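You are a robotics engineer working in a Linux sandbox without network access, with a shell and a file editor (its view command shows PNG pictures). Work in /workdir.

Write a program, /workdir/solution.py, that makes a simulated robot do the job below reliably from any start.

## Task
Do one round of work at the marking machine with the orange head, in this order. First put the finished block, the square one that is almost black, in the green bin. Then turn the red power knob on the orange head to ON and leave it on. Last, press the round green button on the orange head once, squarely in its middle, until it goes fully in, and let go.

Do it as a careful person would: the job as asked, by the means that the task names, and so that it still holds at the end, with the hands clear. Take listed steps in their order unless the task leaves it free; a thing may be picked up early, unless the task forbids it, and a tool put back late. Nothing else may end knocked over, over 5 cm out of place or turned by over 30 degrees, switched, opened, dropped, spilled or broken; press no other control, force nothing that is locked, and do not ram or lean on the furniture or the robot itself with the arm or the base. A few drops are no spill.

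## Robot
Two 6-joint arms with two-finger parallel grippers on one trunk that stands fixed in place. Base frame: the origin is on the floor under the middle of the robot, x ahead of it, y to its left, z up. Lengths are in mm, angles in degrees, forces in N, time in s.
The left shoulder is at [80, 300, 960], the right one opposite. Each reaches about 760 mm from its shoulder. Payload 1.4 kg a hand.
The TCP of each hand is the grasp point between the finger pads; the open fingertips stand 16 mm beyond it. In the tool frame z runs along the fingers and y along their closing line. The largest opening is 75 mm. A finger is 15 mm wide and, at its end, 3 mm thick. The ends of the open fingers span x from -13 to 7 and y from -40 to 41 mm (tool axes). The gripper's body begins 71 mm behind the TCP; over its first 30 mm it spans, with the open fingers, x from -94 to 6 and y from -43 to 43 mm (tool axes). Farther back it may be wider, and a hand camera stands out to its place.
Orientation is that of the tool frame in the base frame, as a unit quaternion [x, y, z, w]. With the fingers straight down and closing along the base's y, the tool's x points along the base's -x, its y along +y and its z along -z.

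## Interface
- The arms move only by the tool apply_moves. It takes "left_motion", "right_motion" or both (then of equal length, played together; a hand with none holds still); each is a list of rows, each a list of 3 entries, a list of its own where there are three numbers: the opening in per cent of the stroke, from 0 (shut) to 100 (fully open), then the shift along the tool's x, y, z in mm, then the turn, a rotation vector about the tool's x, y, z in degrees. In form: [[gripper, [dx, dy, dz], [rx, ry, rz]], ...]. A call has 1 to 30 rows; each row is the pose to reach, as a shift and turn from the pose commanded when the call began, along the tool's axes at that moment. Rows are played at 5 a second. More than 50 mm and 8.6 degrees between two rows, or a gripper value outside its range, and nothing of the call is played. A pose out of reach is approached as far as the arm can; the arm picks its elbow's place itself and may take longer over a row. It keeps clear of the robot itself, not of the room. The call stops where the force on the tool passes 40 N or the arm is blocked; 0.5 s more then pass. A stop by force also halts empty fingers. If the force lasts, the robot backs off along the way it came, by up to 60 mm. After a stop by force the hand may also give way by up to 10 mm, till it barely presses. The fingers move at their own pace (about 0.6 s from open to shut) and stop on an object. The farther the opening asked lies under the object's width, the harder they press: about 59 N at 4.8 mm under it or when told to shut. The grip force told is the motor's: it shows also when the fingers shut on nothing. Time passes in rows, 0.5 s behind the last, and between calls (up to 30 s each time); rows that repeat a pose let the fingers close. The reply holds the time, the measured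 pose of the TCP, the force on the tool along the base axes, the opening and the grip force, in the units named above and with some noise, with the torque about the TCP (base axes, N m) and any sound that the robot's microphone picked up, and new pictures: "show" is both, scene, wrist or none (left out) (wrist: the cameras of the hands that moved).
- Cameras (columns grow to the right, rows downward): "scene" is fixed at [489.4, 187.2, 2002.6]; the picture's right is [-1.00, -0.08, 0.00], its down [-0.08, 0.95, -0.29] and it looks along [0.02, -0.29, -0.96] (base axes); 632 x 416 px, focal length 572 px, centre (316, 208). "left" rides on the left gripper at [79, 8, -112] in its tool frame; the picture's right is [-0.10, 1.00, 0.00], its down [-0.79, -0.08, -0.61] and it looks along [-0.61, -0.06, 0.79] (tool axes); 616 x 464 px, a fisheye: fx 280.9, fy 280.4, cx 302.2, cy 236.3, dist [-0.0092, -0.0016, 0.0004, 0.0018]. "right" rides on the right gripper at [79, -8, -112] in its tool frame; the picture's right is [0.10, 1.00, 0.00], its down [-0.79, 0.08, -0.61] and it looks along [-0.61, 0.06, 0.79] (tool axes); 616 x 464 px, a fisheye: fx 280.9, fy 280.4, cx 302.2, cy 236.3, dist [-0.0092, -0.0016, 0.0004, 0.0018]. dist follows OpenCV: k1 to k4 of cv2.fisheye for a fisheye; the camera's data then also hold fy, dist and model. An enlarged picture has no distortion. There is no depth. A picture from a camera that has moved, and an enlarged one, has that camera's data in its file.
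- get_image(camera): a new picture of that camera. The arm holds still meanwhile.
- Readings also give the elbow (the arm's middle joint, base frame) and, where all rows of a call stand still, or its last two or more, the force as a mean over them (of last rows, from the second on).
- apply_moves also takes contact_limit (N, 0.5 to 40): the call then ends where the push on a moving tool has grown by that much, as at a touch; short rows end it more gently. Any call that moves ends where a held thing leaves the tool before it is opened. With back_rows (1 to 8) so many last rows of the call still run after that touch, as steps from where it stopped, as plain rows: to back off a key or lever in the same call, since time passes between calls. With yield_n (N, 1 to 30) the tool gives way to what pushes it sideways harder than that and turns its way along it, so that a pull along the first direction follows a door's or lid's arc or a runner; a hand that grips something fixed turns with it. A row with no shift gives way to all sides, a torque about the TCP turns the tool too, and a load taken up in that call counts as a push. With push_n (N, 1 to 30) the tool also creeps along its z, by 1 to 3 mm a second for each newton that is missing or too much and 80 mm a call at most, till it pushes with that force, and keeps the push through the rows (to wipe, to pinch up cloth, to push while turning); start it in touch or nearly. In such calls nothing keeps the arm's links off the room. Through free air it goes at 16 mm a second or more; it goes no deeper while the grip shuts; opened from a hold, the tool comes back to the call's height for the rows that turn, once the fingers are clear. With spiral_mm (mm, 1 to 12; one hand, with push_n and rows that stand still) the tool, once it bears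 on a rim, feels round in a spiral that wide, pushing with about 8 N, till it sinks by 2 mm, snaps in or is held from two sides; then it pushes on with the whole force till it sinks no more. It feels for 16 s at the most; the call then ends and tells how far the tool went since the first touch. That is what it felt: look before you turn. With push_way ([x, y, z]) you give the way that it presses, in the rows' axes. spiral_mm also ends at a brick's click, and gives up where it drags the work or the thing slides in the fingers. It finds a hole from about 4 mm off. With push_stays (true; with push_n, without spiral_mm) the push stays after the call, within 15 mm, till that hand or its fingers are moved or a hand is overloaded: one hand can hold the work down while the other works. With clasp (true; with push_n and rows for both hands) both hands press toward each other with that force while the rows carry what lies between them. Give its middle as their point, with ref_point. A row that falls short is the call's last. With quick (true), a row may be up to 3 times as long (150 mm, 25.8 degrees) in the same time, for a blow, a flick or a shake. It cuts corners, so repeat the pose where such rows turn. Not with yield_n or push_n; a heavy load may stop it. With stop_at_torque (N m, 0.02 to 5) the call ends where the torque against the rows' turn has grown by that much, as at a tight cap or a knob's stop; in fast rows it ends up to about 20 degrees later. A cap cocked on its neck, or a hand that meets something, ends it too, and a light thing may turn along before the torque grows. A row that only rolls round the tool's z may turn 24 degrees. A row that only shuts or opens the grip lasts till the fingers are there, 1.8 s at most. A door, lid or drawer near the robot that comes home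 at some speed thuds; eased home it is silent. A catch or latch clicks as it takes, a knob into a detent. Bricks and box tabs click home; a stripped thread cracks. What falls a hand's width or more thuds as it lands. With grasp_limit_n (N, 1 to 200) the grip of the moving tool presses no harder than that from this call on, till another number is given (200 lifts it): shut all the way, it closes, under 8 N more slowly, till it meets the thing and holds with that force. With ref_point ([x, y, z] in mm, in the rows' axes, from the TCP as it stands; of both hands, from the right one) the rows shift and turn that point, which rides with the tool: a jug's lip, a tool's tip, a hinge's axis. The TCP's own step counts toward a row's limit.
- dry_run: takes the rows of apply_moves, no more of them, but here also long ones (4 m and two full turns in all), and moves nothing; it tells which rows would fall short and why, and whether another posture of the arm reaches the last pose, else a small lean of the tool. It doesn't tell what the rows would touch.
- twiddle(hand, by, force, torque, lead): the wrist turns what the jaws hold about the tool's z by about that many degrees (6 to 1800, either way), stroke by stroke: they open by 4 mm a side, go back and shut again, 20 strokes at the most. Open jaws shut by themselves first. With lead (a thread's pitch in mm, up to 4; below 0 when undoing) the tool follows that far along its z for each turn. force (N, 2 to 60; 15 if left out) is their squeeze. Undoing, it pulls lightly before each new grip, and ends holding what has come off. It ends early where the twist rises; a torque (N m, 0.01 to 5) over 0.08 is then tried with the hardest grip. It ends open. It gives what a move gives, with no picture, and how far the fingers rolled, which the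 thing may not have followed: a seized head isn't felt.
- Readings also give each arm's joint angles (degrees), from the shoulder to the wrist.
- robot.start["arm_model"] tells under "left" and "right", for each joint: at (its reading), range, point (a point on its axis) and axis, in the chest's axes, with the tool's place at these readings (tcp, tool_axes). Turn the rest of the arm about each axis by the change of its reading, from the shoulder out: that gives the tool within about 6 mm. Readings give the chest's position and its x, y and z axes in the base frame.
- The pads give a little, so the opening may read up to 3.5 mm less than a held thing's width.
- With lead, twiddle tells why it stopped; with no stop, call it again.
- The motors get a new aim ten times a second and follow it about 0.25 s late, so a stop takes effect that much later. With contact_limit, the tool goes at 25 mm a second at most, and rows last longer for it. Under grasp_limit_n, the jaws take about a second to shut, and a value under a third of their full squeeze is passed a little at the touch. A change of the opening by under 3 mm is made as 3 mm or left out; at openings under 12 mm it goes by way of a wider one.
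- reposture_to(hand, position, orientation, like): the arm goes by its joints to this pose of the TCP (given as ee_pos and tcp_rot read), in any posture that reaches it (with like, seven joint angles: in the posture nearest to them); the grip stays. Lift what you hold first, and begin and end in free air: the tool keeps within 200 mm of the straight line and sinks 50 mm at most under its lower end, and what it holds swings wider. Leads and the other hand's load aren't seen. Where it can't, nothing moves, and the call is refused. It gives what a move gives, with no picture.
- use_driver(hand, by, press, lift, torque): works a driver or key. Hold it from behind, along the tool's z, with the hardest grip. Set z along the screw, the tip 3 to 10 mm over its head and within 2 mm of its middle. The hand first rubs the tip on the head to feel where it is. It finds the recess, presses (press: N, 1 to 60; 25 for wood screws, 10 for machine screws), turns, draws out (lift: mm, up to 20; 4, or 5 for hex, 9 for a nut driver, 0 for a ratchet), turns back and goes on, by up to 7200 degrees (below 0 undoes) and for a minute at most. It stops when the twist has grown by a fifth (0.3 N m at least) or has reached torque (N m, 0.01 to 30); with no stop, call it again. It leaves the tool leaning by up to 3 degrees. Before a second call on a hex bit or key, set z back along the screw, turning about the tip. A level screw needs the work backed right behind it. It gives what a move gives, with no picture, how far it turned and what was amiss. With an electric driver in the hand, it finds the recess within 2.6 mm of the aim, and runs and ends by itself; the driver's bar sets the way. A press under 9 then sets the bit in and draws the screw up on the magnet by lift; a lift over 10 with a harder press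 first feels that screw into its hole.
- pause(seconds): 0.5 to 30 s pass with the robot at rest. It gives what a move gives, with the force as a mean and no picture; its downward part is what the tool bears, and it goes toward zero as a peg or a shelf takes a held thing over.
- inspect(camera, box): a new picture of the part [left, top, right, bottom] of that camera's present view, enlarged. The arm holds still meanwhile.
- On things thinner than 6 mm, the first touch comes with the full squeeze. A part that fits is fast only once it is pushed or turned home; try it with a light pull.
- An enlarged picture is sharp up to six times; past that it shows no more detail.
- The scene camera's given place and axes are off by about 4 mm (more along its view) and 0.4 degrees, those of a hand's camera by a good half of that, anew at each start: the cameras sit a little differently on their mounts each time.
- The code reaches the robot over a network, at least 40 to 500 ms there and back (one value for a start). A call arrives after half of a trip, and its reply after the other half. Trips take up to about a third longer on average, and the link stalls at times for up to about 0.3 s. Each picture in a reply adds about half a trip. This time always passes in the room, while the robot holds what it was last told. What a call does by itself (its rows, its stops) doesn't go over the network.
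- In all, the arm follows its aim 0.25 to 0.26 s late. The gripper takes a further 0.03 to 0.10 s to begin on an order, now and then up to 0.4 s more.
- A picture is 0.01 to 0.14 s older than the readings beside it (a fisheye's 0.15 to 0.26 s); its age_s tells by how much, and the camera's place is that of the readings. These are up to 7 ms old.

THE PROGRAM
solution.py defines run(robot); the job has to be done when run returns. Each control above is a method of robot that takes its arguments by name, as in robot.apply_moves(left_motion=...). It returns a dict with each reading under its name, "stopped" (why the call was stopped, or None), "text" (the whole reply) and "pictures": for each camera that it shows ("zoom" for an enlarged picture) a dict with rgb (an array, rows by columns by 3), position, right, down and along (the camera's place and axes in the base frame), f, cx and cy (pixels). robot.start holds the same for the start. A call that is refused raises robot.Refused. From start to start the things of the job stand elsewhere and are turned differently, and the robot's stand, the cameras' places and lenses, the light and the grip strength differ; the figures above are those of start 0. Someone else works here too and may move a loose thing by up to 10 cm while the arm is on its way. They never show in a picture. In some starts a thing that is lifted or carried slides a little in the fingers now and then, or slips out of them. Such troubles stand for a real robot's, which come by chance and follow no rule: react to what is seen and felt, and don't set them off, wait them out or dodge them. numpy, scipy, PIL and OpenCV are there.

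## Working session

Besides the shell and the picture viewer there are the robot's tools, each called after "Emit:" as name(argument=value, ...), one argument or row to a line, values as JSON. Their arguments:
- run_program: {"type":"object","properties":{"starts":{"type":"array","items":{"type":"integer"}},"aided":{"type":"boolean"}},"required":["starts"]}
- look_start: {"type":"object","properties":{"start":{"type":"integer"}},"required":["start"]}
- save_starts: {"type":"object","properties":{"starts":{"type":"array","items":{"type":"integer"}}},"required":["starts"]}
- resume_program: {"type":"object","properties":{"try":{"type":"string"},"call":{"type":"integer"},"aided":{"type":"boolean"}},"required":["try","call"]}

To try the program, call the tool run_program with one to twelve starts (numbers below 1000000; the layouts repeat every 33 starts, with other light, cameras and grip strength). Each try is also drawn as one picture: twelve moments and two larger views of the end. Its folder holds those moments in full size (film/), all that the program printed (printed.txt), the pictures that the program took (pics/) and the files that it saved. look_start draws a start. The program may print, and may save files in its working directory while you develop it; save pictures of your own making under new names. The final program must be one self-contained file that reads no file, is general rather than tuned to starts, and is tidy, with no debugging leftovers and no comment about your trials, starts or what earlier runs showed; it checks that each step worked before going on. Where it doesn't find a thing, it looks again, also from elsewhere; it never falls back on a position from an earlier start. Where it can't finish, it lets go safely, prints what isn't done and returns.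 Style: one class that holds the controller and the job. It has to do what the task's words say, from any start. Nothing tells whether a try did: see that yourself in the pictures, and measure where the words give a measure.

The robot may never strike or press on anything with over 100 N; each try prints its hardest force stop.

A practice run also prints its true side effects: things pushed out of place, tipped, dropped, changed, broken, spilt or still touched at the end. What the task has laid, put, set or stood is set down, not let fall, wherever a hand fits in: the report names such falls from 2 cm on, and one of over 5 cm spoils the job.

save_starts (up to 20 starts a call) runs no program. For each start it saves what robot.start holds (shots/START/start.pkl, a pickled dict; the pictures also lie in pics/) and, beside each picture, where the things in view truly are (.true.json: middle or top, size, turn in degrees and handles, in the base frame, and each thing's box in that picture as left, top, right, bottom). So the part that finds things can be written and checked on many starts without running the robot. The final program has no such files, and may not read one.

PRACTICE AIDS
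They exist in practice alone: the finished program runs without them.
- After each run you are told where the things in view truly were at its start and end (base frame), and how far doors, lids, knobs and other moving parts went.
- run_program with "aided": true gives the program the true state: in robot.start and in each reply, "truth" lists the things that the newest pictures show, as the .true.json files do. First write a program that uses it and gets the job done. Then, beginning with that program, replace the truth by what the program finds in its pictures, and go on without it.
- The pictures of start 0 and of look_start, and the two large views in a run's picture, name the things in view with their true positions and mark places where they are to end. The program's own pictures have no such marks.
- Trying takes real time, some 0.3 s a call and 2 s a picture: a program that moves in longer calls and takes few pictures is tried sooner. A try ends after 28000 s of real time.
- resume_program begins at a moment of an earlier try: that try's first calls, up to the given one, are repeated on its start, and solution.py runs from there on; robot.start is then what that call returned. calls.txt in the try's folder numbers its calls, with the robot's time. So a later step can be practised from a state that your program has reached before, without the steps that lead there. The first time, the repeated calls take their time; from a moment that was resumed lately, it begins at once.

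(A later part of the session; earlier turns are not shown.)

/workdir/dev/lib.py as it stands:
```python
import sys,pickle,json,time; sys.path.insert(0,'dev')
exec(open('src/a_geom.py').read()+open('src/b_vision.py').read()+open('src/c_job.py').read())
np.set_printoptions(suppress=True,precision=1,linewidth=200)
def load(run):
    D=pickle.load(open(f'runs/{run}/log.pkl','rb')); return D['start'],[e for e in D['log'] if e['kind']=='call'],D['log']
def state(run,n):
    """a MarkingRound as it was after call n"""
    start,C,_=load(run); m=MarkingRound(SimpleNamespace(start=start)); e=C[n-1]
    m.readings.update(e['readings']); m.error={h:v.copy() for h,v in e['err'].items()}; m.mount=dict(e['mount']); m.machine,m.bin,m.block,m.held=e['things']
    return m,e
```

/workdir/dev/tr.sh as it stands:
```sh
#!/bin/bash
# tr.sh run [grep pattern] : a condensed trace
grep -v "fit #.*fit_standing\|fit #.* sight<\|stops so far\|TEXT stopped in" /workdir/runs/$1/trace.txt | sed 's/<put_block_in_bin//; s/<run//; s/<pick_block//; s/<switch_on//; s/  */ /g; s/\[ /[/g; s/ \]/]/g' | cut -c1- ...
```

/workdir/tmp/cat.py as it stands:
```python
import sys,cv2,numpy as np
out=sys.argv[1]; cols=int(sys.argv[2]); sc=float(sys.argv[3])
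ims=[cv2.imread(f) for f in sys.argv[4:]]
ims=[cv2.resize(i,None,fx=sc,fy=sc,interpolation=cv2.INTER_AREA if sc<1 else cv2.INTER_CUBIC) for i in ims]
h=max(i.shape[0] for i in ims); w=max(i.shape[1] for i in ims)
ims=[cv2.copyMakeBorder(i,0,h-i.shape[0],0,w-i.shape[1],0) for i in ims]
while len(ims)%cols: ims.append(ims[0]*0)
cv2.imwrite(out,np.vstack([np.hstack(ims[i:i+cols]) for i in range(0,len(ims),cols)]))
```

Emit:
run_program(
  starts=[28],
  aided=true,
)

```text
start 28: the program ran to its end; ended at 193 s after 116 calls; force stops 0; side effects: none; picture: runs/021_start28/film.png
truly, at the start (base frame, mm): hardened sample middle [575.0, -226.0, 862.0], turned 84.0 degrees; pass bin top [780.0, -170.0, 852.0], turned 90.0 degrees; dot-peen marker power switch middle [656.0, 150.0, 1090.0], turned to 0.0 degrees (shut 0.0, open 90.0); dot-peen marker mark button middle [662.0, 50.0, 1080.0], slid to -0.0 (shut 0.0, open 5.0); annealed sample middle [740.0, -310.0, 862.0], turned 90.0 degrees; dot-peen marker stylus carriage middle [710.0, 100.0, 969.0], slid to 0.0 (shut -16.0, open 16.0); aluminium block middle [730.0, 100.0, 892.0], turned 90.0 degrees; pass bin middle [780.0, -170.0, 895.0], turned 90.0 degrees; anvil wipe middle [780.0, 400.0, 853.0], its own corners [[839.0, 318.0, 851.0], [841.0, 324.0, 853.0], [838.0, 325.0, 854.0], [833.0, 322.0, 856.0]], 27% lying open
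truly, at the end (base frame, mm): hardened sample middle [721.0, -181.0, 865.0], turned 90.0 degrees; pass bin top [780.0, -170.0, 852.0], turned 90.0 degrees; dot-peen marker power switch middle [656.0, 150.0, 1090.0], turned to 90.0 degrees (shut 0.0, open 90.0); dot-peen marker mark button middle [662.0, 50.0, 1080.0], slid to -0.0 (shut 0.0, open 5.0); dot-peen marker stylus carriage middle [710.0, 100.0, 969.0], slid to 0.4 (shut -16.0, open 16.0); annealed sample middle [740.0, -310.0, 862.0], turned 90.0 degrees; dot-peen marker pin middle [710.0, 100.0, 921.0], slid to 0.5 (shut 0.0, open 7.0); anvil wipe middle [780.0, 400.0, 853.0], its own corners [[839.0, 318.0, 851.0], [841.0, 324.0, 853.0], [838.0, 325.0, 854.0], [833.0, 322.0, 856.0]], 27% lying open; aluminium block middle [730.0, 100.0, 892.0], turned 90.0 degrees; pass bin middle [780.0, -170.0, 895.0], turned 90.0 degrees
truly, parts that move: dot-peen marker power switch turns from 0 (shut) to 90 (open) degrees: 0 at the start, 0 to 90 on the way, 90 at the end; dot-peen marker mark button slides from 0 (shut) to 5 (open) mm: -0 at the start, -0 to 5 on the way, -0 at the end; dot-peen marker stylus carriage slides from -16 (shut) to 16 (open) mm: 0 at the start, -6.4 to 9.5 on the way, 0.4 at the end; hardness tester anvil slides from 0 (shut) to 28 (open) mm: 0 at the start, 0 to 0 on the way, 0 at the end; dot-peen marker pin slides from 0 (shut) to 7 (open) mm: 0 at the start, 0 to 4.1 on the way, 0.5 at the end; hardness tester load lever turns from 0 (shut) to 70 (open) degrees: 0 at the start, 0 to 0 on the way, 0 at the end
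Done: put the block in the bin.
Done: turn the power knob to ON.
Done: press the button.
```

```bash
cd /workdir && cp dev/final_v1.py solution.py; r=$(ls runs | tail -1); echo $r; python3 dev/rep.py $r | sed 's/  */ /g'; dev/tr.sh $r | grep -E "STOP|set_down|PART|plan_way|heard|sight .*at \[[67]" | cut -c1-165 | head -60
```

```text
021_start28
021_start28 t193 appr 2 low ['1'] knob ['1.11', '86.41', '86.09'] F23 inbin FT pre[-3.9 -0.3 0.1] in[3.3 0.1 0.4] tilt2.8 stages2 pressmoves13
 M:74 mnt:70,86 B:94,95,95 K:94,95,89,97 sB:85,86,88 sK:33,93,94 held:93,98 sP:49,57,76
 plan_way_in [740.2 -188.8 880.2] tilt 48 h-0 S 512 lowest 0 centre fall 5 room 7 held [3. 0. 5.6] 0.6s
 plan_way_in [737.2 -188.8 880.3] tilt 48 h-0 S 512 lowest 0 centre fall 5 room 6 held [2.6 -0.2 6.6] 0.6s
 sight 0.86 error [1.6 -11.1 -18.7 -4.1 4.7 1.5] at [686.7 -183.2 992.4]
 plan_way_in [738.5 -188.8 881.1] tilt 50 h-0 S 512 lowest 0 centre fall 6 room 5 held [2.8 0.1 6.4] 0.5s
#52 t81.1 set_down r to [693.4 -188.6 1001.1] miss [-1.7 0.2 -20.6 -0.7 2.3 -0.2] lead [11.9 -0.1 56.7] F [15. 4. 0.] g 49.8
#53 t82.5 set_down r to [693.4 -188.6 1001.1] miss [-1.6 -0.3 2.1 -0. -0.1 0.1] lead [11.1 -0.2 54.6] F [-6. -0. -9.] g 49.8
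#54 t84.3 set_down r to [712. -188.7 962.1] miss [-2.8 -1.7 3.5 -0.1 -0.1 -0.3] lead [15.7 1.8 51.1] F [-9. -2. -8.] g 49.8
#55 t85.9 set_down r to [722.5 -188.7 935.1] miss [-0.6 -0.2 2.5 0.5 -0.2 0.] lead [16.1 2. 48.7] F [-3. 0. -7.] g 49.8
#56 t87.5 set_down r to [731.3 -188.7 908.1] miss [-1.1 0.5 1.9 0.3 -0.1 0.1] lead [17.8 1.6 46.8] F [-10. -1. -7.] g 49.8
#57 t89.0 set_down r to [738.5 -188.8 881.1] miss [1. -0.3 5.1 -0. -0.9 0.1] lead [16.9 1.9 41.8] F [-18. -2. -6.] g 49.8
#58 t90.3 set_down r to [738.5 -188.8 881.1] miss [2.9 0.2 2.2 0.1 -0.8 0.1] lead [13.2 1.6 39.6] F [5. 1. -4.] g 49.8
#59 t91.5 set_down r to [738.5 -188.8 878.1] miss [1.9 -0. 4.3 -0. -0.5 0.1] lead [12.6 1.9 35.4] F [-9. -1. -6.] g 49.8
#60 t92.7 set_down r to [738.5 -188.8 878.1] miss [2.1 0.3 4.2 -0.1 -0.5 0.2] lead [11.8 1.9 31.2] F [-2. -0. -3.] g 49.8
 PART at [743.8 -188.4 875.9] lowest 1 gap 49.8
#62 t95.6 set_down r to [731.3 -188.7 908.1] miss [3.5 -0.5 5.7 0.5 -1.1 0.2] lead [-0.4 0.6 10.1] F [4. 1. -1.] g 59.9
#63 t97.0 set_down r to [722.5 -188.7 935.1] miss [-0.3 -1.7 -3.7 -0.3 0.4 -0.3] lead [-0.4 2.2 13.8] F [6. 0. -0.] g 59.9
#64 t98.5 set_down r to [712. -188.7 962.1] miss [1. -1.4 4.3 0. -0.5 -0.3] lead [-2.2 3.5 9.6] F [6. 0. -0.] g 59.9
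#65 t100.3 set_down r to [689.3 -189.3 1011.1] miss [-1.1 0.2 1.1 0.1 -0.1 0.] lead [-2.7 3. 8.5] F [1. -0. -1.] g 59.9
 sight 0.82 error [-3.1 -6. 15.3 -2.5 -1.5 -1.7] at [601. 142.4 1093.7]
 sight 0.77 error [-3. -6. 14.9 -2.5 -1.8 -1.8] at [621.6 146.4 1099.2]
 TEXT heard: click
 sight 0.57 error [-3.2 -6.3 13.3 -2.8 -1.6 -2.] at [616.9 43.9 1085.8]
 sight 0.50 error [-2.4 -6.2 13.2 -2.6 -1.4 -1.8] at [633.6 45.8 1086.3]
 TEXT heard: click
```

```bash
cd /workdir && cat > solution.py <<'EOF'
def run(robot):
    s = robot.start
    print(s["stopped"], [l for l in s["text"].split("\n") if l.startswith(("t:", "heard", "stopped")) or "force" in l or "ee_pos" in l])
EOF
```

```text
(no output)
```

Emit:
resume_program(
  try="020_start28",
  call=142,
  aided=true,
)

```text
start 28: the program ran to its end; ended at 228 s after 0 calls; force stops 1, the hardest at 40 N; side effects: marker start is still touched; picture: runs/022_start28/film.png
truly, at the start (base frame, mm): hardened sample middle [575.0, -226.0, 862.0], turned 84.0 degrees; pass bin top [780.0, -170.0, 852.0], turned 90.0 degrees; dot-peen marker power switch middle [656.0, 150.0, 1090.0], turned to 0.0 degrees (shut 0.0, open 90.0); dot-peen marker mark button middle [662.0, 50.0, 1080.0], slid to -0.0 (shut 0.0, open 5.0); annealed sample middle [740.0, -310.0, 862.0], turned 90.0 degrees; dot-peen marker stylus carriage middle [710.0, 100.0, 969.0], slid to 0.0 (shut -16.0, open 16.0); aluminium block middle [730.0, 100.0, 892.0], turned 90.0 degrees; pass bin middle [780.0, -170.0, 895.0], turned 90.0 degrees; anvil wipe middle [780.0, 400.0, 853.0], its own corners [[839.0, 318.0, 851.0], [841.0, 324.0, 853.0], [838.0, 325.0, 854.0], [833.0, 322.0, 856.0]], 27% lying open
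truly, at the end (base frame, mm): hardened sample middle [703.0, -183.0, 865.0], turned 90.0 degrees; pass bin top [780.0, -170.0, 852.0], turned 90.0 degrees; dot-peen marker power switch middle [656.0, 150.0, 1090.0], turned to 90.0 degrees (shut 0.0, open 90.0); dot-peen marker mark button middle [668.0, 50.0, 1080.0], slid to 5.0 (shut 0.0, open 5.0); dot-peen marker stylus carriage middle [710.0, 90.0, 969.0], slid to 9.5 (shut -16.0, open 16.0); aluminium block middle [730.0, 100.0, 892.0], turned 90.0 degrees; pass bin middle [780.0, -170.0, 895.0], turned 90.0 degrees; annealed sample middle [740.0, -310.0, 862.0], turned 90.0 degrees; anvil wipe middle [780.0, 400.0, 853.0], its own corners [[839.0, 318.0, 851.0], [841.0, 324.0, 853.0], [838.0, 325.0, 854.0], [833.0, 322.0, 856.0]], 27% lying open
truly, parts that move: dot-peen marker power switch turns from 0 (shut) to 90 (open) degrees: 0 at the start, 0 to 90 on the way, 90 at the end; dot-peen marker mark button slides from 0 (shut) to 5 (open) mm: -0 at the start, -0 to 5 on the way, 5 at the end; dot-peen marker stylus carriage slides from -16 (shut) to 16 (open) mm: 0 at the start, -6.2 to 9.5 on the way, 9.5 at the end; hardness tester anvil slides from 0 (shut) to 28 (open) mm: 0 at the start, 0 to 0 on the way, 0 at the end
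None ['t: 227.7', 'left_ee_pos: [654.1, 51.6, 1074.7]', 'left_force: [-25.5, 7.5, -0.4]', 'left_mean force: [-25.32, 8.34, -0.88]', 'left_grip_force: 37.5', 'right_ee_pos: [380.0, -318.7, 1052.2]', 'right_force: [0.1, 0.0, -0.5]', 'right_mean force: [-0.32, 0.21, -0.79]', 'right_grip_force: 0.1']
```

```bash
cd /workdir && cp dev/final_v1.py solution.py
```

```text
(no output)
```

```bash
cd /workdir && cat > solution.py <<'EOF'
def run(robot):
    s = robot.start
    print(s["stopped"], [l for l in s["text"].split("\n") if l.startswith(("t:", "heard", "stopped", "right"))])
EOF
```

```text
(no output)
```

Emit:
resume_program(
  try="020_start28",
  call=53,
  aided=true,
)

```text
start 28: the program ran to its end; ended at 82 s after 0 calls; force stops 0; side effects: sample hard is still touched; picture: runs/023_start28/film.png
truly, at the start (base frame, mm): hardened sample middle [575.0, -226.0, 862.0], turned 84.0 degrees; pass bin top [780.0, -170.0, 852.0], turned 90.0 degrees; dot-peen marker power switch middle [656.0, 150.0, 1090.0], turned to 0.0 degrees (shut 0.0, open 90.0); dot-peen marker mark button middle [662.0, 50.0, 1080.0], slid to -0.0 (shut 0.0, open 5.0); annealed sample middle [740.0, -310.0, 862.0], turned 90.0 degrees; dot-peen marker stylus carriage middle [710.0, 100.0, 969.0], slid to 0.0 (shut -16.0, open 16.0); aluminium block middle [730.0, 100.0, 892.0], turned 90.0 degrees; pass bin middle [780.0, -170.0, 895.0], turned 90.0 degrees; anvil wipe middle [780.0, 400.0, 853.0], its own corners [[839.0, 318.0, 851.0], [841.0, 324.0, 853.0], [838.0, 325.0, 854.0], [833.0, 322.0, 856.0]], 27% lying open
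truly, at the end (base frame, mm): hardened sample middle [709.0, -180.0, 949.0], turned 90.0 degrees; pass bin top [780.0, -170.0, 852.0], turned 90.0 degrees; dot-peen marker power switch middle [656.0, 150.0, 1090.0], turned to 0.0 degrees (shut 0.0, open 90.0); dot-peen marker mark button middle [662.0, 50.0, 1080.0], slid to -0.0 (shut 0.0, open 5.0); pass bin middle [780.0, -170.0, 895.0], turned 90.0 degrees; annealed sample middle [740.0, -310.0, 862.0], turned 90.0 degrees; dot-peen marker stylus carriage middle [710.0, 100.0, 969.0], slid to 0.0 (shut -16.0, open 16.0); dot-peen marker pin middle [710.0, 100.0, 922.0], slid to 0.0 (shut 0.0, open 7.0); aluminium block middle [730.0, 100.0, 892.0], turned 90.0 degrees; hardness log sheet middle [1020.0, -360.0, 850.0], its own corners [[900.0, -270.0, 850.0], [900.0, -450.0, 850.0], [1140.0, -450.0, 850.0], [1140.0, -270.0, 850.0]], 100% lying open; anvil wipe middle [780.0, 400.0, 853.0], its own corners [[839.0, 318.0, 851.0], [841.0, 324.0, 853.0], [838.0, 325.0, 854.0], [833.0, 322.0, 856.0]], 27% lying open; hardness tester anvil middle [730.0, -600.0, 987.0], slid to 0.0 (shut 0.0, open 28.0)
truly, parts that move: dot-peen marker power switch turns from 0 (shut) to 90 (open) degrees: 0 at the start, 0 to 0 on the way, 0 at the end; dot-peen marker mark button slides from 0 (shut) to 5 (open) mm: -0 at the start, -0 to -0 on the way, -0 at the end; dot-peen marker stylus carriage slides from -16 (shut) to 16 (open) mm: 0 at the start, 0 to 0 on the way, 0 at the end; hardness tester anvil slides from 0 (shut) to 28 (open) mm: 0 at the start, 0 to 0 on the way, 0 at the end; dot-peen marker pin slides from 0 (shut) to 7 (open) mm: 0 at the start, 0 to 0 on the way, 0 at the end
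None ['t: 81.8', 'right_ee_pos: [713.8, -177.3, 983.9]', 'right_tcp_rot: [0.028, 0.881, 0.025, 0.471]', 'right_force: [17.3, 4.3, -0.4]', 'right_ft_torque: [0.04, 0.05, 0.01]', 'right_finger_gap: 49.8', 'right_grip_force: 50.8', 'right_joint angles: [12.2, 58.6, 0.0, 32.3, 33.3, 99.2, 11.0]', 'right_elbow: [299.9, -247.9, 1098.1]', "right joints allow a turn about the tool's z of: [100.0, -130.0]"]
```

```bash
cd /workdir && cp dev/final_v1.py solution.py; P=runs/020_start28/pics; python3 tmp/cat.py tmp/c.png 2 0.8 $P/048_right.png $P/055_right.png $P/075_right.png $P/083_right.png
```

```text
(no output)
```

View /workdir/tmp/c.png

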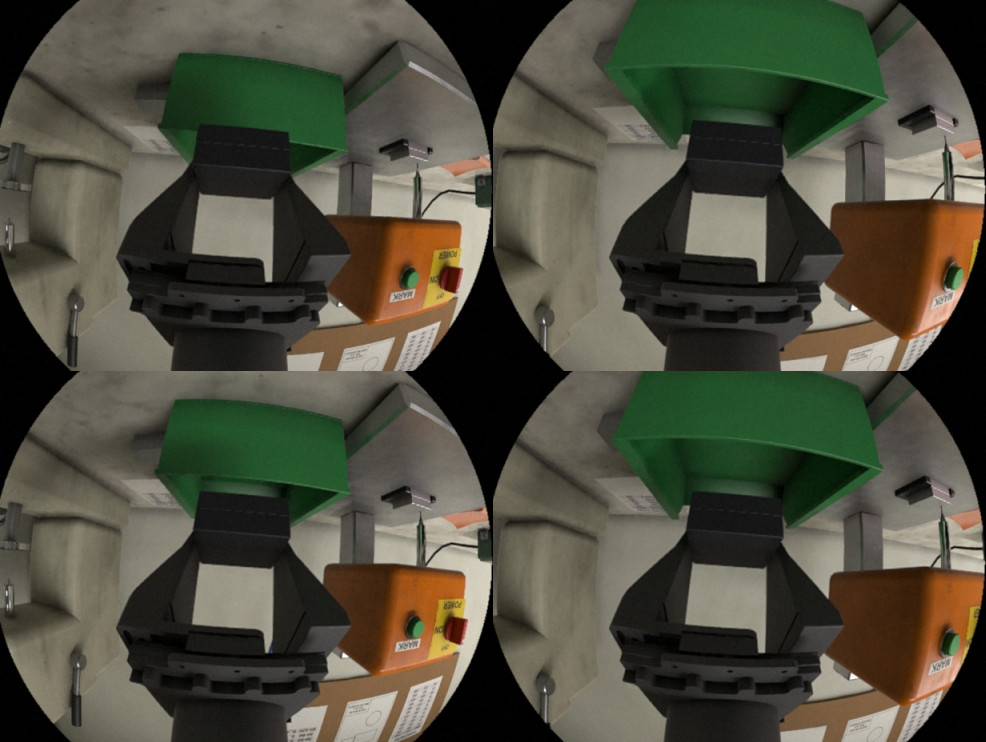

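```bash
cd /workdir && cat > solution.py <<'EOF'
def run(robot):
    s = robot.start
    print(s["stopped"], [l for l in s["text"].split("\n") if l.startswith(("t:", "heard", "stopped", "right_ee", "right_f", "right_j"))])
EOF
```

```text
(no output)
```

Emit:
resume_program(
  try="020_start28",
  call=82,
  aided=true,
)

```text
start 28: the program ran to its end; ended at 128 s after 0 calls; force stops 1, the hardest at 40 N; side effects: none; picture: runs/024_start28/film.png
truly, at the start (base frame, mm): hardened sample middle [575.0, -226.0, 862.0], turned 84.0 degrees; pass bin top [780.0, -170.0, 852.0], turned 90.0 degrees; dot-peen marker power switch middle [656.0, 150.0, 1090.0], turned to 0.0 degrees (shut 0.0, open 90.0); dot-peen marker mark button middle [662.0, 50.0, 1080.0], slid to -0.0 (shut 0.0, open 5.0); annealed sample middle [740.0, -310.0, 862.0], turned 90.0 degrees; dot-peen marker stylus carriage middle [710.0, 100.0, 969.0], slid to 0.0 (shut -16.0, open 16.0); aluminium block middle [730.0, 100.0, 892.0], turned 90.0 degrees; pass bin middle [780.0, -170.0, 895.0], turned 90.0 degrees; anvil wipe middle [780.0, 400.0, 853.0], its own corners [[839.0, 318.0, 851.0], [841.0, 324.0, 853.0], [838.0, 325.0, 854.0], [833.0, 322.0, 856.0]], 27% lying open
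truly, at the end (base frame, mm): hardened sample middle [706.0, -183.0, 865.0], turned 90.0 degrees; pass bin top [780.0, -170.0, 852.0], turned 90.0 degrees; dot-peen marker power switch middle [656.0, 150.0, 1090.0], turned to 0.0 degrees (shut 0.0, open 90.0); dot-peen marker mark button middle [662.0, 50.0, 1080.0], slid to -0.0 (shut 0.0, open 5.0); dot-peen marker stylus carriage middle [710.0, 100.0, 969.0], slid to 0.0 (shut -16.0, open 16.0); aluminium block middle [730.0, 100.0, 892.0], turned 90.0 degrees; anvil wipe middle [780.0, 400.0, 853.0], its own corners [[839.0, 318.0, 851.0], [841.0, 324.0, 853.0], [838.0, 325.0, 854.0], [833.0, 322.0, 856.0]], 27% lying open; annealed sample middle [740.0, -310.0, 862.0], turned 90.0 degrees; pass bin middle [780.0, -170.0, 895.0], turned 90.0 degrees
truly, parts that move: dot-peen marker power switch turns from 0 (shut) to 90 (open) degrees: 0 at the start, 0 to 0 on the way, 0 at the end; dot-peen marker mark button slides from 0 (shut) to 5 (open) mm: -0 at the start, -0 to -0 on the way, -0 at the end; dot-peen marker stylus carriage slides from -16 (shut) to 16 (open) mm: 0 at the start, 0 to 0 on the way, 0 at the end; dot-peen marker pin slides from 0 (shut) to 7 (open) mm: 0 at the start, 0 to 0 on the way, 0 at the end; hardness tester anvil slides from 0 (shut) to 28 (open) mm: 0 at the start, 0 to 0 on the way, 0 at the end; hardness tester load lever turns from 0 (shut) to 70 (open) degrees: 0 at the start, 0 to 0 on the way, 0 at the end
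None ['t: 127.7', 'right_ee_pos: [382.7, -320.3, 1049.9]', 'right_force: [3.4, 1.3, 1.6]', 'right_ft_torque: [-0.03, -0.01, -0.04]', 'right_finger_gap: 74.8', 'right_joint angles: [-6.2, -0.4, 0.0, 89.9, 65.7, 84.3, -2.4]']
```

```bash
cd /workdir && cp solution.py dev/probe.py; cp dev/final_v1.py solution.py; dev/tr.sh 021_start28 | grep -E "reach_for_knob|back_off|knob_angle" | cut -c1-120; python3 - <<'EOF'
exec(open('/workdir/dev/lib.py').read())
start,C,L=load('021_start28')
for n,e in enumerate(C,1):
    if 'turn_knob' in e['who'] and e['control']=='apply_moves': print(n,e['reply']['t'],e['who'][:30],len(e['args']['left_motion']),e['reply']['left_force'])
EOF
```

```text
 knob_angle 1.11
#79 t124.8 reach_for_knob<turn_knob l to [604.2 146.1 1097.2] miss [-2. -1.7 -2.5 -0. 0.2 0.1] lead [3.2 -0.4 -1.2] F [-
#82 t129.5 reach_for_knob<turn_knob l to [621.2 146. 1097.2] miss [0.1 0.3 2.2 -0.4 -0.6 0.] lead [3.2 -0.4 -3.6] F [-4.
#85 t134.2 reach_for_knob<turn_knob l to [646.2 145.8 1097.2] miss [-1.6 -1.6 -0.9 0.1 0.2 -0.1] lead [4.6 1.2 -2.9] F [
#86 t135.3 reach_for_knob<turn_knob l to [646.2 145.8 1097.2] miss [0.4 0.6 0.1 0. 0.1 0.] lead [4.1 0.6 -3.] F [-6. 1. 
#90 t144.8 back_off_panel<turn_knob l to [593.5 146.3 1101.4] miss [5.2 0.8 -12.8 0.8 1.3 -0.3] lead [-2.9 0.3 5.7] F [5
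 knob_angle 86.41
#111 t182.8 back_off_panel<press_button l to [596.3 45.8 1088.2] miss [22.2 2.6 -13.6 -0.6 -0.9 -1.7] lead [-26.6 -1.4 7
#112 t184.1 back_off_panel<press_button l to [596.3 45.8 1088.2] miss [0.4 -1.2 6.2 -0.9 -1.2 -0.1] lead [-27. -0.3 1.3]
 knob_angle 86.09
78 122.9 set_opening<turn_knob<switch_o 3 [-0.1, 0.0, 1.9]
79 124.8 reach_for_knob<turn_knob<switc 6 [-6.0, 1.0, -1.0]
82 129.5 reach_for_knob<turn_knob<switc 3 [-4.5, 0.2, -1.4]
85 134.2 reach_for_knob<turn_knob<switc 3 [-6.4, 1.7, -1.2]
86 135.3 reach_for_knob<turn_knob<switc 2 [-5.7, 1.3, -0.7]
87 137.1 set_opening<turn_knob<switch_o 3 [-2.7, -0.6, 0.3]
88 141.5 turn_knob<switch_on<run 18 [-1.5, -2.1, 0.8]
89 143.1 set_opening<turn_knob<switch_o 3 [-1.1, 0.4, 1.1]
90 144.8 back_off_panel<turn_knob<switc 5 [4.8, -1.0, -0.5]
```

```bash
cd /workdir && cp dev/probe.py solution.py
```

```text
(no output)
```

Emit:
resume_program(
  try="020_start28",
  call=54,
  aided=true,
)

```text
start 28: the program ran to its end; ended at 84 s after 0 calls; force stops 0; side effects: sample hard is still touched; picture: runs/025_start28/film.png
truly, at the start (base frame, mm): hardened sample middle [575.0, -226.0, 862.0], turned 84.0 degrees; pass bin top [780.0, -170.0, 852.0], turned 90.0 degrees; dot-peen marker power switch middle [656.0, 150.0, 1090.0], turned to 0.0 degrees (shut 0.0, open 90.0); dot-peen marker mark button middle [662.0, 50.0, 1080.0], slid to -0.0 (shut 0.0, open 5.0); annealed sample middle [740.0, -310.0, 862.0], turned 90.0 degrees; dot-peen marker stylus carriage middle [710.0, 100.0, 969.0], slid to 0.0 (shut -16.0, open 16.0); aluminium block middle [730.0, 100.0, 892.0], turned 90.0 degrees; pass bin middle [780.0, -170.0, 895.0], turned 90.0 degrees; anvil wipe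 middle [780.0, 400.0, 853.0], its own corners [[839.0, 318.0, 851.0], [841.0, 324.0, 853.0], [838.0, 325.0, 854.0], [833.0, 322.0, 856.0]], 27% lying open
truly, at the end (base frame, mm): hardened sample middle [686.0, -186.0, 1011.0], turned 90.0 degrees; pass bin top [780.0, -170.0, 852.0], turned 90.0 degrees; dot-peen marker power switch middle [656.0, 150.0, 1090.0], turned to 0.0 degrees (shut 0.0, open 90.0); dot-peen marker mark button middle [662.0, 50.0, 1080.0], slid to -0.0 (shut 0.0, open 5.0); pass bin middle [780.0, -170.0, 895.0], turned 90.0 degrees; annealed sample middle [740.0, -310.0, 862.0], turned 90.0 degrees; dot-peen marker stylus carriage middle [710.0, 100.0, 969.0], slid to 0.0 (shut -16.0, open 16.0); dot-peen marker pin middle [710.0, 100.0, 922.0], slid to 0.0 (shut 0.0, open 7.0); aluminium block middle [730.0, 100.0, 892.0], turned 90.0 degrees; anvil wipe middle [780.0, 400.0, 853.0], its own corners [[839.0, 318.0, 851.0], [841.0, 324.0, 853.0], [838.0, 325.0, 854.0], [833.0, 322.0, 856.0]], 27% lying open; hardness log sheet middle [1020.0, -360.0, 850.0], its own corners [[900.0, -270.0, 850.0], [900.0, -450.0, 850.0], [1140.0, -450.0, 850.0], [1140.0, -270.0, 850.0]], 100% lying open; hardness tester anvil middle [730.0, -600.0, 987.0], slid to 0.0 (shut 0.0, open 28.0); hardness tester load lever middle [806.0, -495.0, 1307.0], turned to 0.0 degrees (shut 0.0, open 70.0)
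truly, parts that move: dot-peen marker power switch turns from 0 (shut) to 90 (open) degrees: 0 at the start, 0 to 0 on the way, 0 at the end; dot-peen marker mark button slides from 0 (shut) to 5 (open) mm: -0 at the start, -0 to -0 on the way, -0 at the end; dot-peen marker stylus carriage slides from -16 (shut) to 16 (open) mm: 0 at the start, 0 to 0 on the way, 0 at the end; dot-peen marker pin slides from 0 (shut) to 7 (open) mm: 0 at the start, 0 to 0 on the way, 0 at the end; hardness tester anvil slides from 0 (shut) to 28 (open) mm: 0 at the start, 0 to 0 on the way, 0 at the end; hardness tester load lever turns from 0 (shut) to 70 (open) degrees: 0 at the start, 0 to 0 on the way, 0 at the end
None ['t: 83.6', 'right_ee_pos: [685.6, -182.2, 1044.5]', 'right_force: [12.1, 2.7, 0.8]', 'right_ft_torque: [0.05, 0.04, 0.02]', 'right_finger_gap: 49.8', 'right_joint angles: [12.4, 48.6, 0.0, 37.7, 36.5, 99.6, 11.0]']
```

Emit:
resume_program(
  try="020_start28",
  call=65,
  aided=true,
)

```text
start 28: the program ran to its end; ended at 101 s after 0 calls; force stops 0; side effects: sample hard is still touched; picture: runs/026_start28/film.png
truly, at the start (base frame, mm): hardened sample middle [575.0, -226.0, 862.0], turned 84.0 degrees; pass bin top [780.0, -170.0, 852.0], turned 90.0 degrees; dot-peen marker power switch middle [656.0, 150.0, 1090.0], turned to 0.0 degrees (shut 0.0, open 90.0); dot-peen marker mark button middle [662.0, 50.0, 1080.0], slid to -0.0 (shut 0.0, open 5.0); annealed sample middle [740.0, -310.0, 862.0], turned 90.0 degrees; dot-peen marker stylus carriage middle [710.0, 100.0, 969.0], slid to 0.0 (shut -16.0, open 16.0); aluminium block middle [730.0, 100.0, 892.0], turned 90.0 degrees; pass bin middle [780.0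, -170.0, 895.0], turned 90.0 degrees; anvil wipe middle [780.0, 400.0, 853.0], its own corners [[839.0, 318.0, 851.0], [841.0, 324.0, 853.0], [838.0, 325.0, 854.0], [833.0, 322.0, 856.0]], 27% lying open
truly, at the end (base frame, mm): hardened sample middle [670.0, -178.0, 992.0], turned 91.0 degrees; pass bin top [780.0, -170.0, 852.0], turned 90.0 degrees; dot-peen marker power switch middle [656.0, 150.0, 1090.0], turned to 0.0 degrees (shut 0.0, open 90.0); dot-peen marker mark button middle [662.0, 50.0, 1080.0], slid to -0.0 (shut 0.0, open 5.0); pass bin middle [780.0, -170.0, 895.0], turned 90.0 degrees; annealed sample middle [740.0, -310.0, 862.0], turned 90.0 degrees; dot-peen marker stylus carriage middle [710.0, 100.0, 969.0], slid to 0.0 (shut -16.0, open 16.0); dot-peen marker pin middle [710.0, 100.0, 922.0], slid to 0.0 (shut 0.0, open 7.0); aluminium block middle [730.0, 100.0, 892.0], turned 90.0 degrees; anvil wipe middle [780.0, 400.0, 853.0], its own corners [[839.0, 318.0, 851.0], [841.0, 324.0, 853.0], [838.0, 325.0, 854.0], [833.0, 322.0, 856.0]], 27% lying open; hardness log sheet middle [1020.0, -360.0, 850.0], its own corners [[900.0, -270.0, 850.0], [900.0, -450.0, 850.0], [1140.0, -450.0, 850.0], [1140.0, -270.0, 850.0]], 100% lying open; hardness tester anvil middle [730.0, -600.0, 987.0], slid to 0.0 (shut 0.0, open 28.0)
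truly, parts that move: dot-peen marker power switch turns from 0 (shut) to 90 (open) degrees: 0 at the start, 0 to 0 on the way, 0 at the end; dot-peen marker mark button slides from 0 (shut) to 5 (open) mm: -0 at the start, -0 to -0 on the way, -0 at the end; dot-peen marker stylus carriage slides from -16 (shut) to 16 (open) mm: 0 at the start, 0 to 0 on the way, 0 at the end; dot-peen marker pin slides from 0 (shut) to 7 (open) mm: 0 at the start, 0 to 0 on the way, 0 at the end; hardness tester anvil slides from 0 (shut) to 28 (open) mm: 0 at the start, 0 to 0 on the way, 0 at the end; hardness tester load lever turns from 0 (shut) to 70 (open) degrees: 0 at the start, 0 to 0 on the way, 0 at the end
None ['t: 100.8', 'right_ee_pos: [672.1, -176.8, 1024.0]', 'right_force: [0.5, 0.8, -2.2]', 'right_ft_torque: [0.07, 0.0, -0.02]', 'right_finger_gap: 49.8', 'right_joint angles: [12.8, 49.2, 0.0, 37.8, 40.9, 98.4, 11.7]']
```

```bash
cd /workdir && cp dev/final_v1.py solution.py
```

```text
(no output)
```

```bash
cd /workdir && cp dev/probe.py solution.py
```

```text
(no output)
```

Emit:
resume_program(
  try="020_start28",
  call=75,
  aided=true,
)

```text
start 28: the program ran to its end; ended at 115 s after 0 calls; force stops 1, the hardest at 40 N; side effects: sample hard is still touched; picture: runs/027_start28/film.png
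truly, at the start (base frame, mm): hardened sample middle [575.0, -226.0, 862.0], turned 84.0 degrees; pass bin top [780.0, -170.0, 852.0], turned 90.0 degrees; dot-peen marker power switch middle [656.0, 150.0, 1090.0], turned to 0.0 degrees (shut 0.0, open 90.0); dot-peen marker mark button middle [662.0, 50.0, 1080.0], slid to -0.0 (shut 0.0, open 5.0); annealed sample middle [740.0, -310.0, 862.0], turned 90.0 degrees; dot-peen marker stylus carriage middle [710.0, 100.0, 969.0], slid to 0.0 (shut -16.0, open 16.0); aluminium block middle [730.0, 100.0, 892.0], turned 90.0 degrees; pass bin middle [780.0, -170.0, 895.0], turned 90.0 degrees; anvil wipe middle [780.0, 400.0, 853.0], its own corners [[839.0, 318.0, 851.0], [841.0, 324.0, 853.0], [838.0, 325.0, 854.0], [833.0, 322.0, 856.0]], 27% lying open
truly, at the end (base frame, mm): hardened sample middle [714.0, -183.0, 874.0], turned 89.0 degrees; pass bin top [780.0, -170.0, 852.0], turned 90.0 degrees; dot-peen marker power switch middle [656.0, 150.0, 1090.0], turned to 0.0 degrees (shut 0.0, open 90.0); dot-peen marker mark button middle [662.0, 50.0, 1080.0], slid to -0.0 (shut 0.0, open 5.0); pass bin middle [780.0, -170.0, 895.0], turned 90.0 degrees; annealed sample middle [740.0, -310.0, 862.0], turned 90.0 degrees; aluminium block middle [730.0, 100.0, 892.0], turned 90.0 degrees; dot-peen marker pin middle [710.0, 100.0, 922.0], slid to 0.0 (shut 0.0, open 7.0); dot-peen marker stylus carriage middle [710.0, 100.0, 969.0], slid to 0.0 (shut -16.0, open 16.0); hardness log sheet middle [1020.0, -360.0, 850.0], its own corners [[900.0, -270.0, 850.0], [900.0, -450.0, 850.0], [1140.0, -450.0, 850.0], [1140.0, -270.0, 850.0]], 100% lying open; hardness tester anvil middle [730.0, -600.0, 987.0], slid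 to 0.0 (shut 0.0, open 28.0)
truly, parts that move: dot-peen marker power switch turns from 0 (shut) to 90 (open) degrees: 0 at the start, 0 to 0 on the way, 0 at the end; dot-peen marker mark button slides from 0 (shut) to 5 (open) mm: -0 at the start, -0 to -0 on the way, -0 at the end; dot-peen marker stylus carriage slides from -16 (shut) to 16 (open) mm: 0 at the start, 0 to 0 on the way, 0 at the end; dot-peen marker pin slides from 0 (shut) to 7 (open) mm: 0 at the start, 0 to 0 on the way, 0 at the end; hardness tester anvil slides from 0 (shut) to 28 (open) mm: 0 at the start, 0 to 0 on the way, 0 at the end
stopped in row 2 (right hand): the force on the tool passed its limit at 40 N (the readings are from after the stop); the commanded pose is now the measured one ['t: 115.1', 'right_ee_pos: [725.0, -178.8, 904.8]', 'right_force: [10.0, 2.6, 2.5]', 'right_ft_torque: [-0.03, 0.28, -0.01]', 'right_finger_gap: 49.8', 'right_joint angles: [11.7, 68.0, 0.0, 29.1, 31.5, 98.7, 11.4]', 'stopped in row 2 (right hand): the force on the tool passed its limit at 40 N (the readings are from after the stop); the commanded pose is now the measured one']
```

```bash
cd /workdir && cp dev/final_v1.py solution.py
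```

```text
(no output)
```

```bash
cd /workdir && cmp solution.py runs/020_start28/solution.py && cmp solution.py src/main.py && echo "final file in place"
```

```text
final file in place
```

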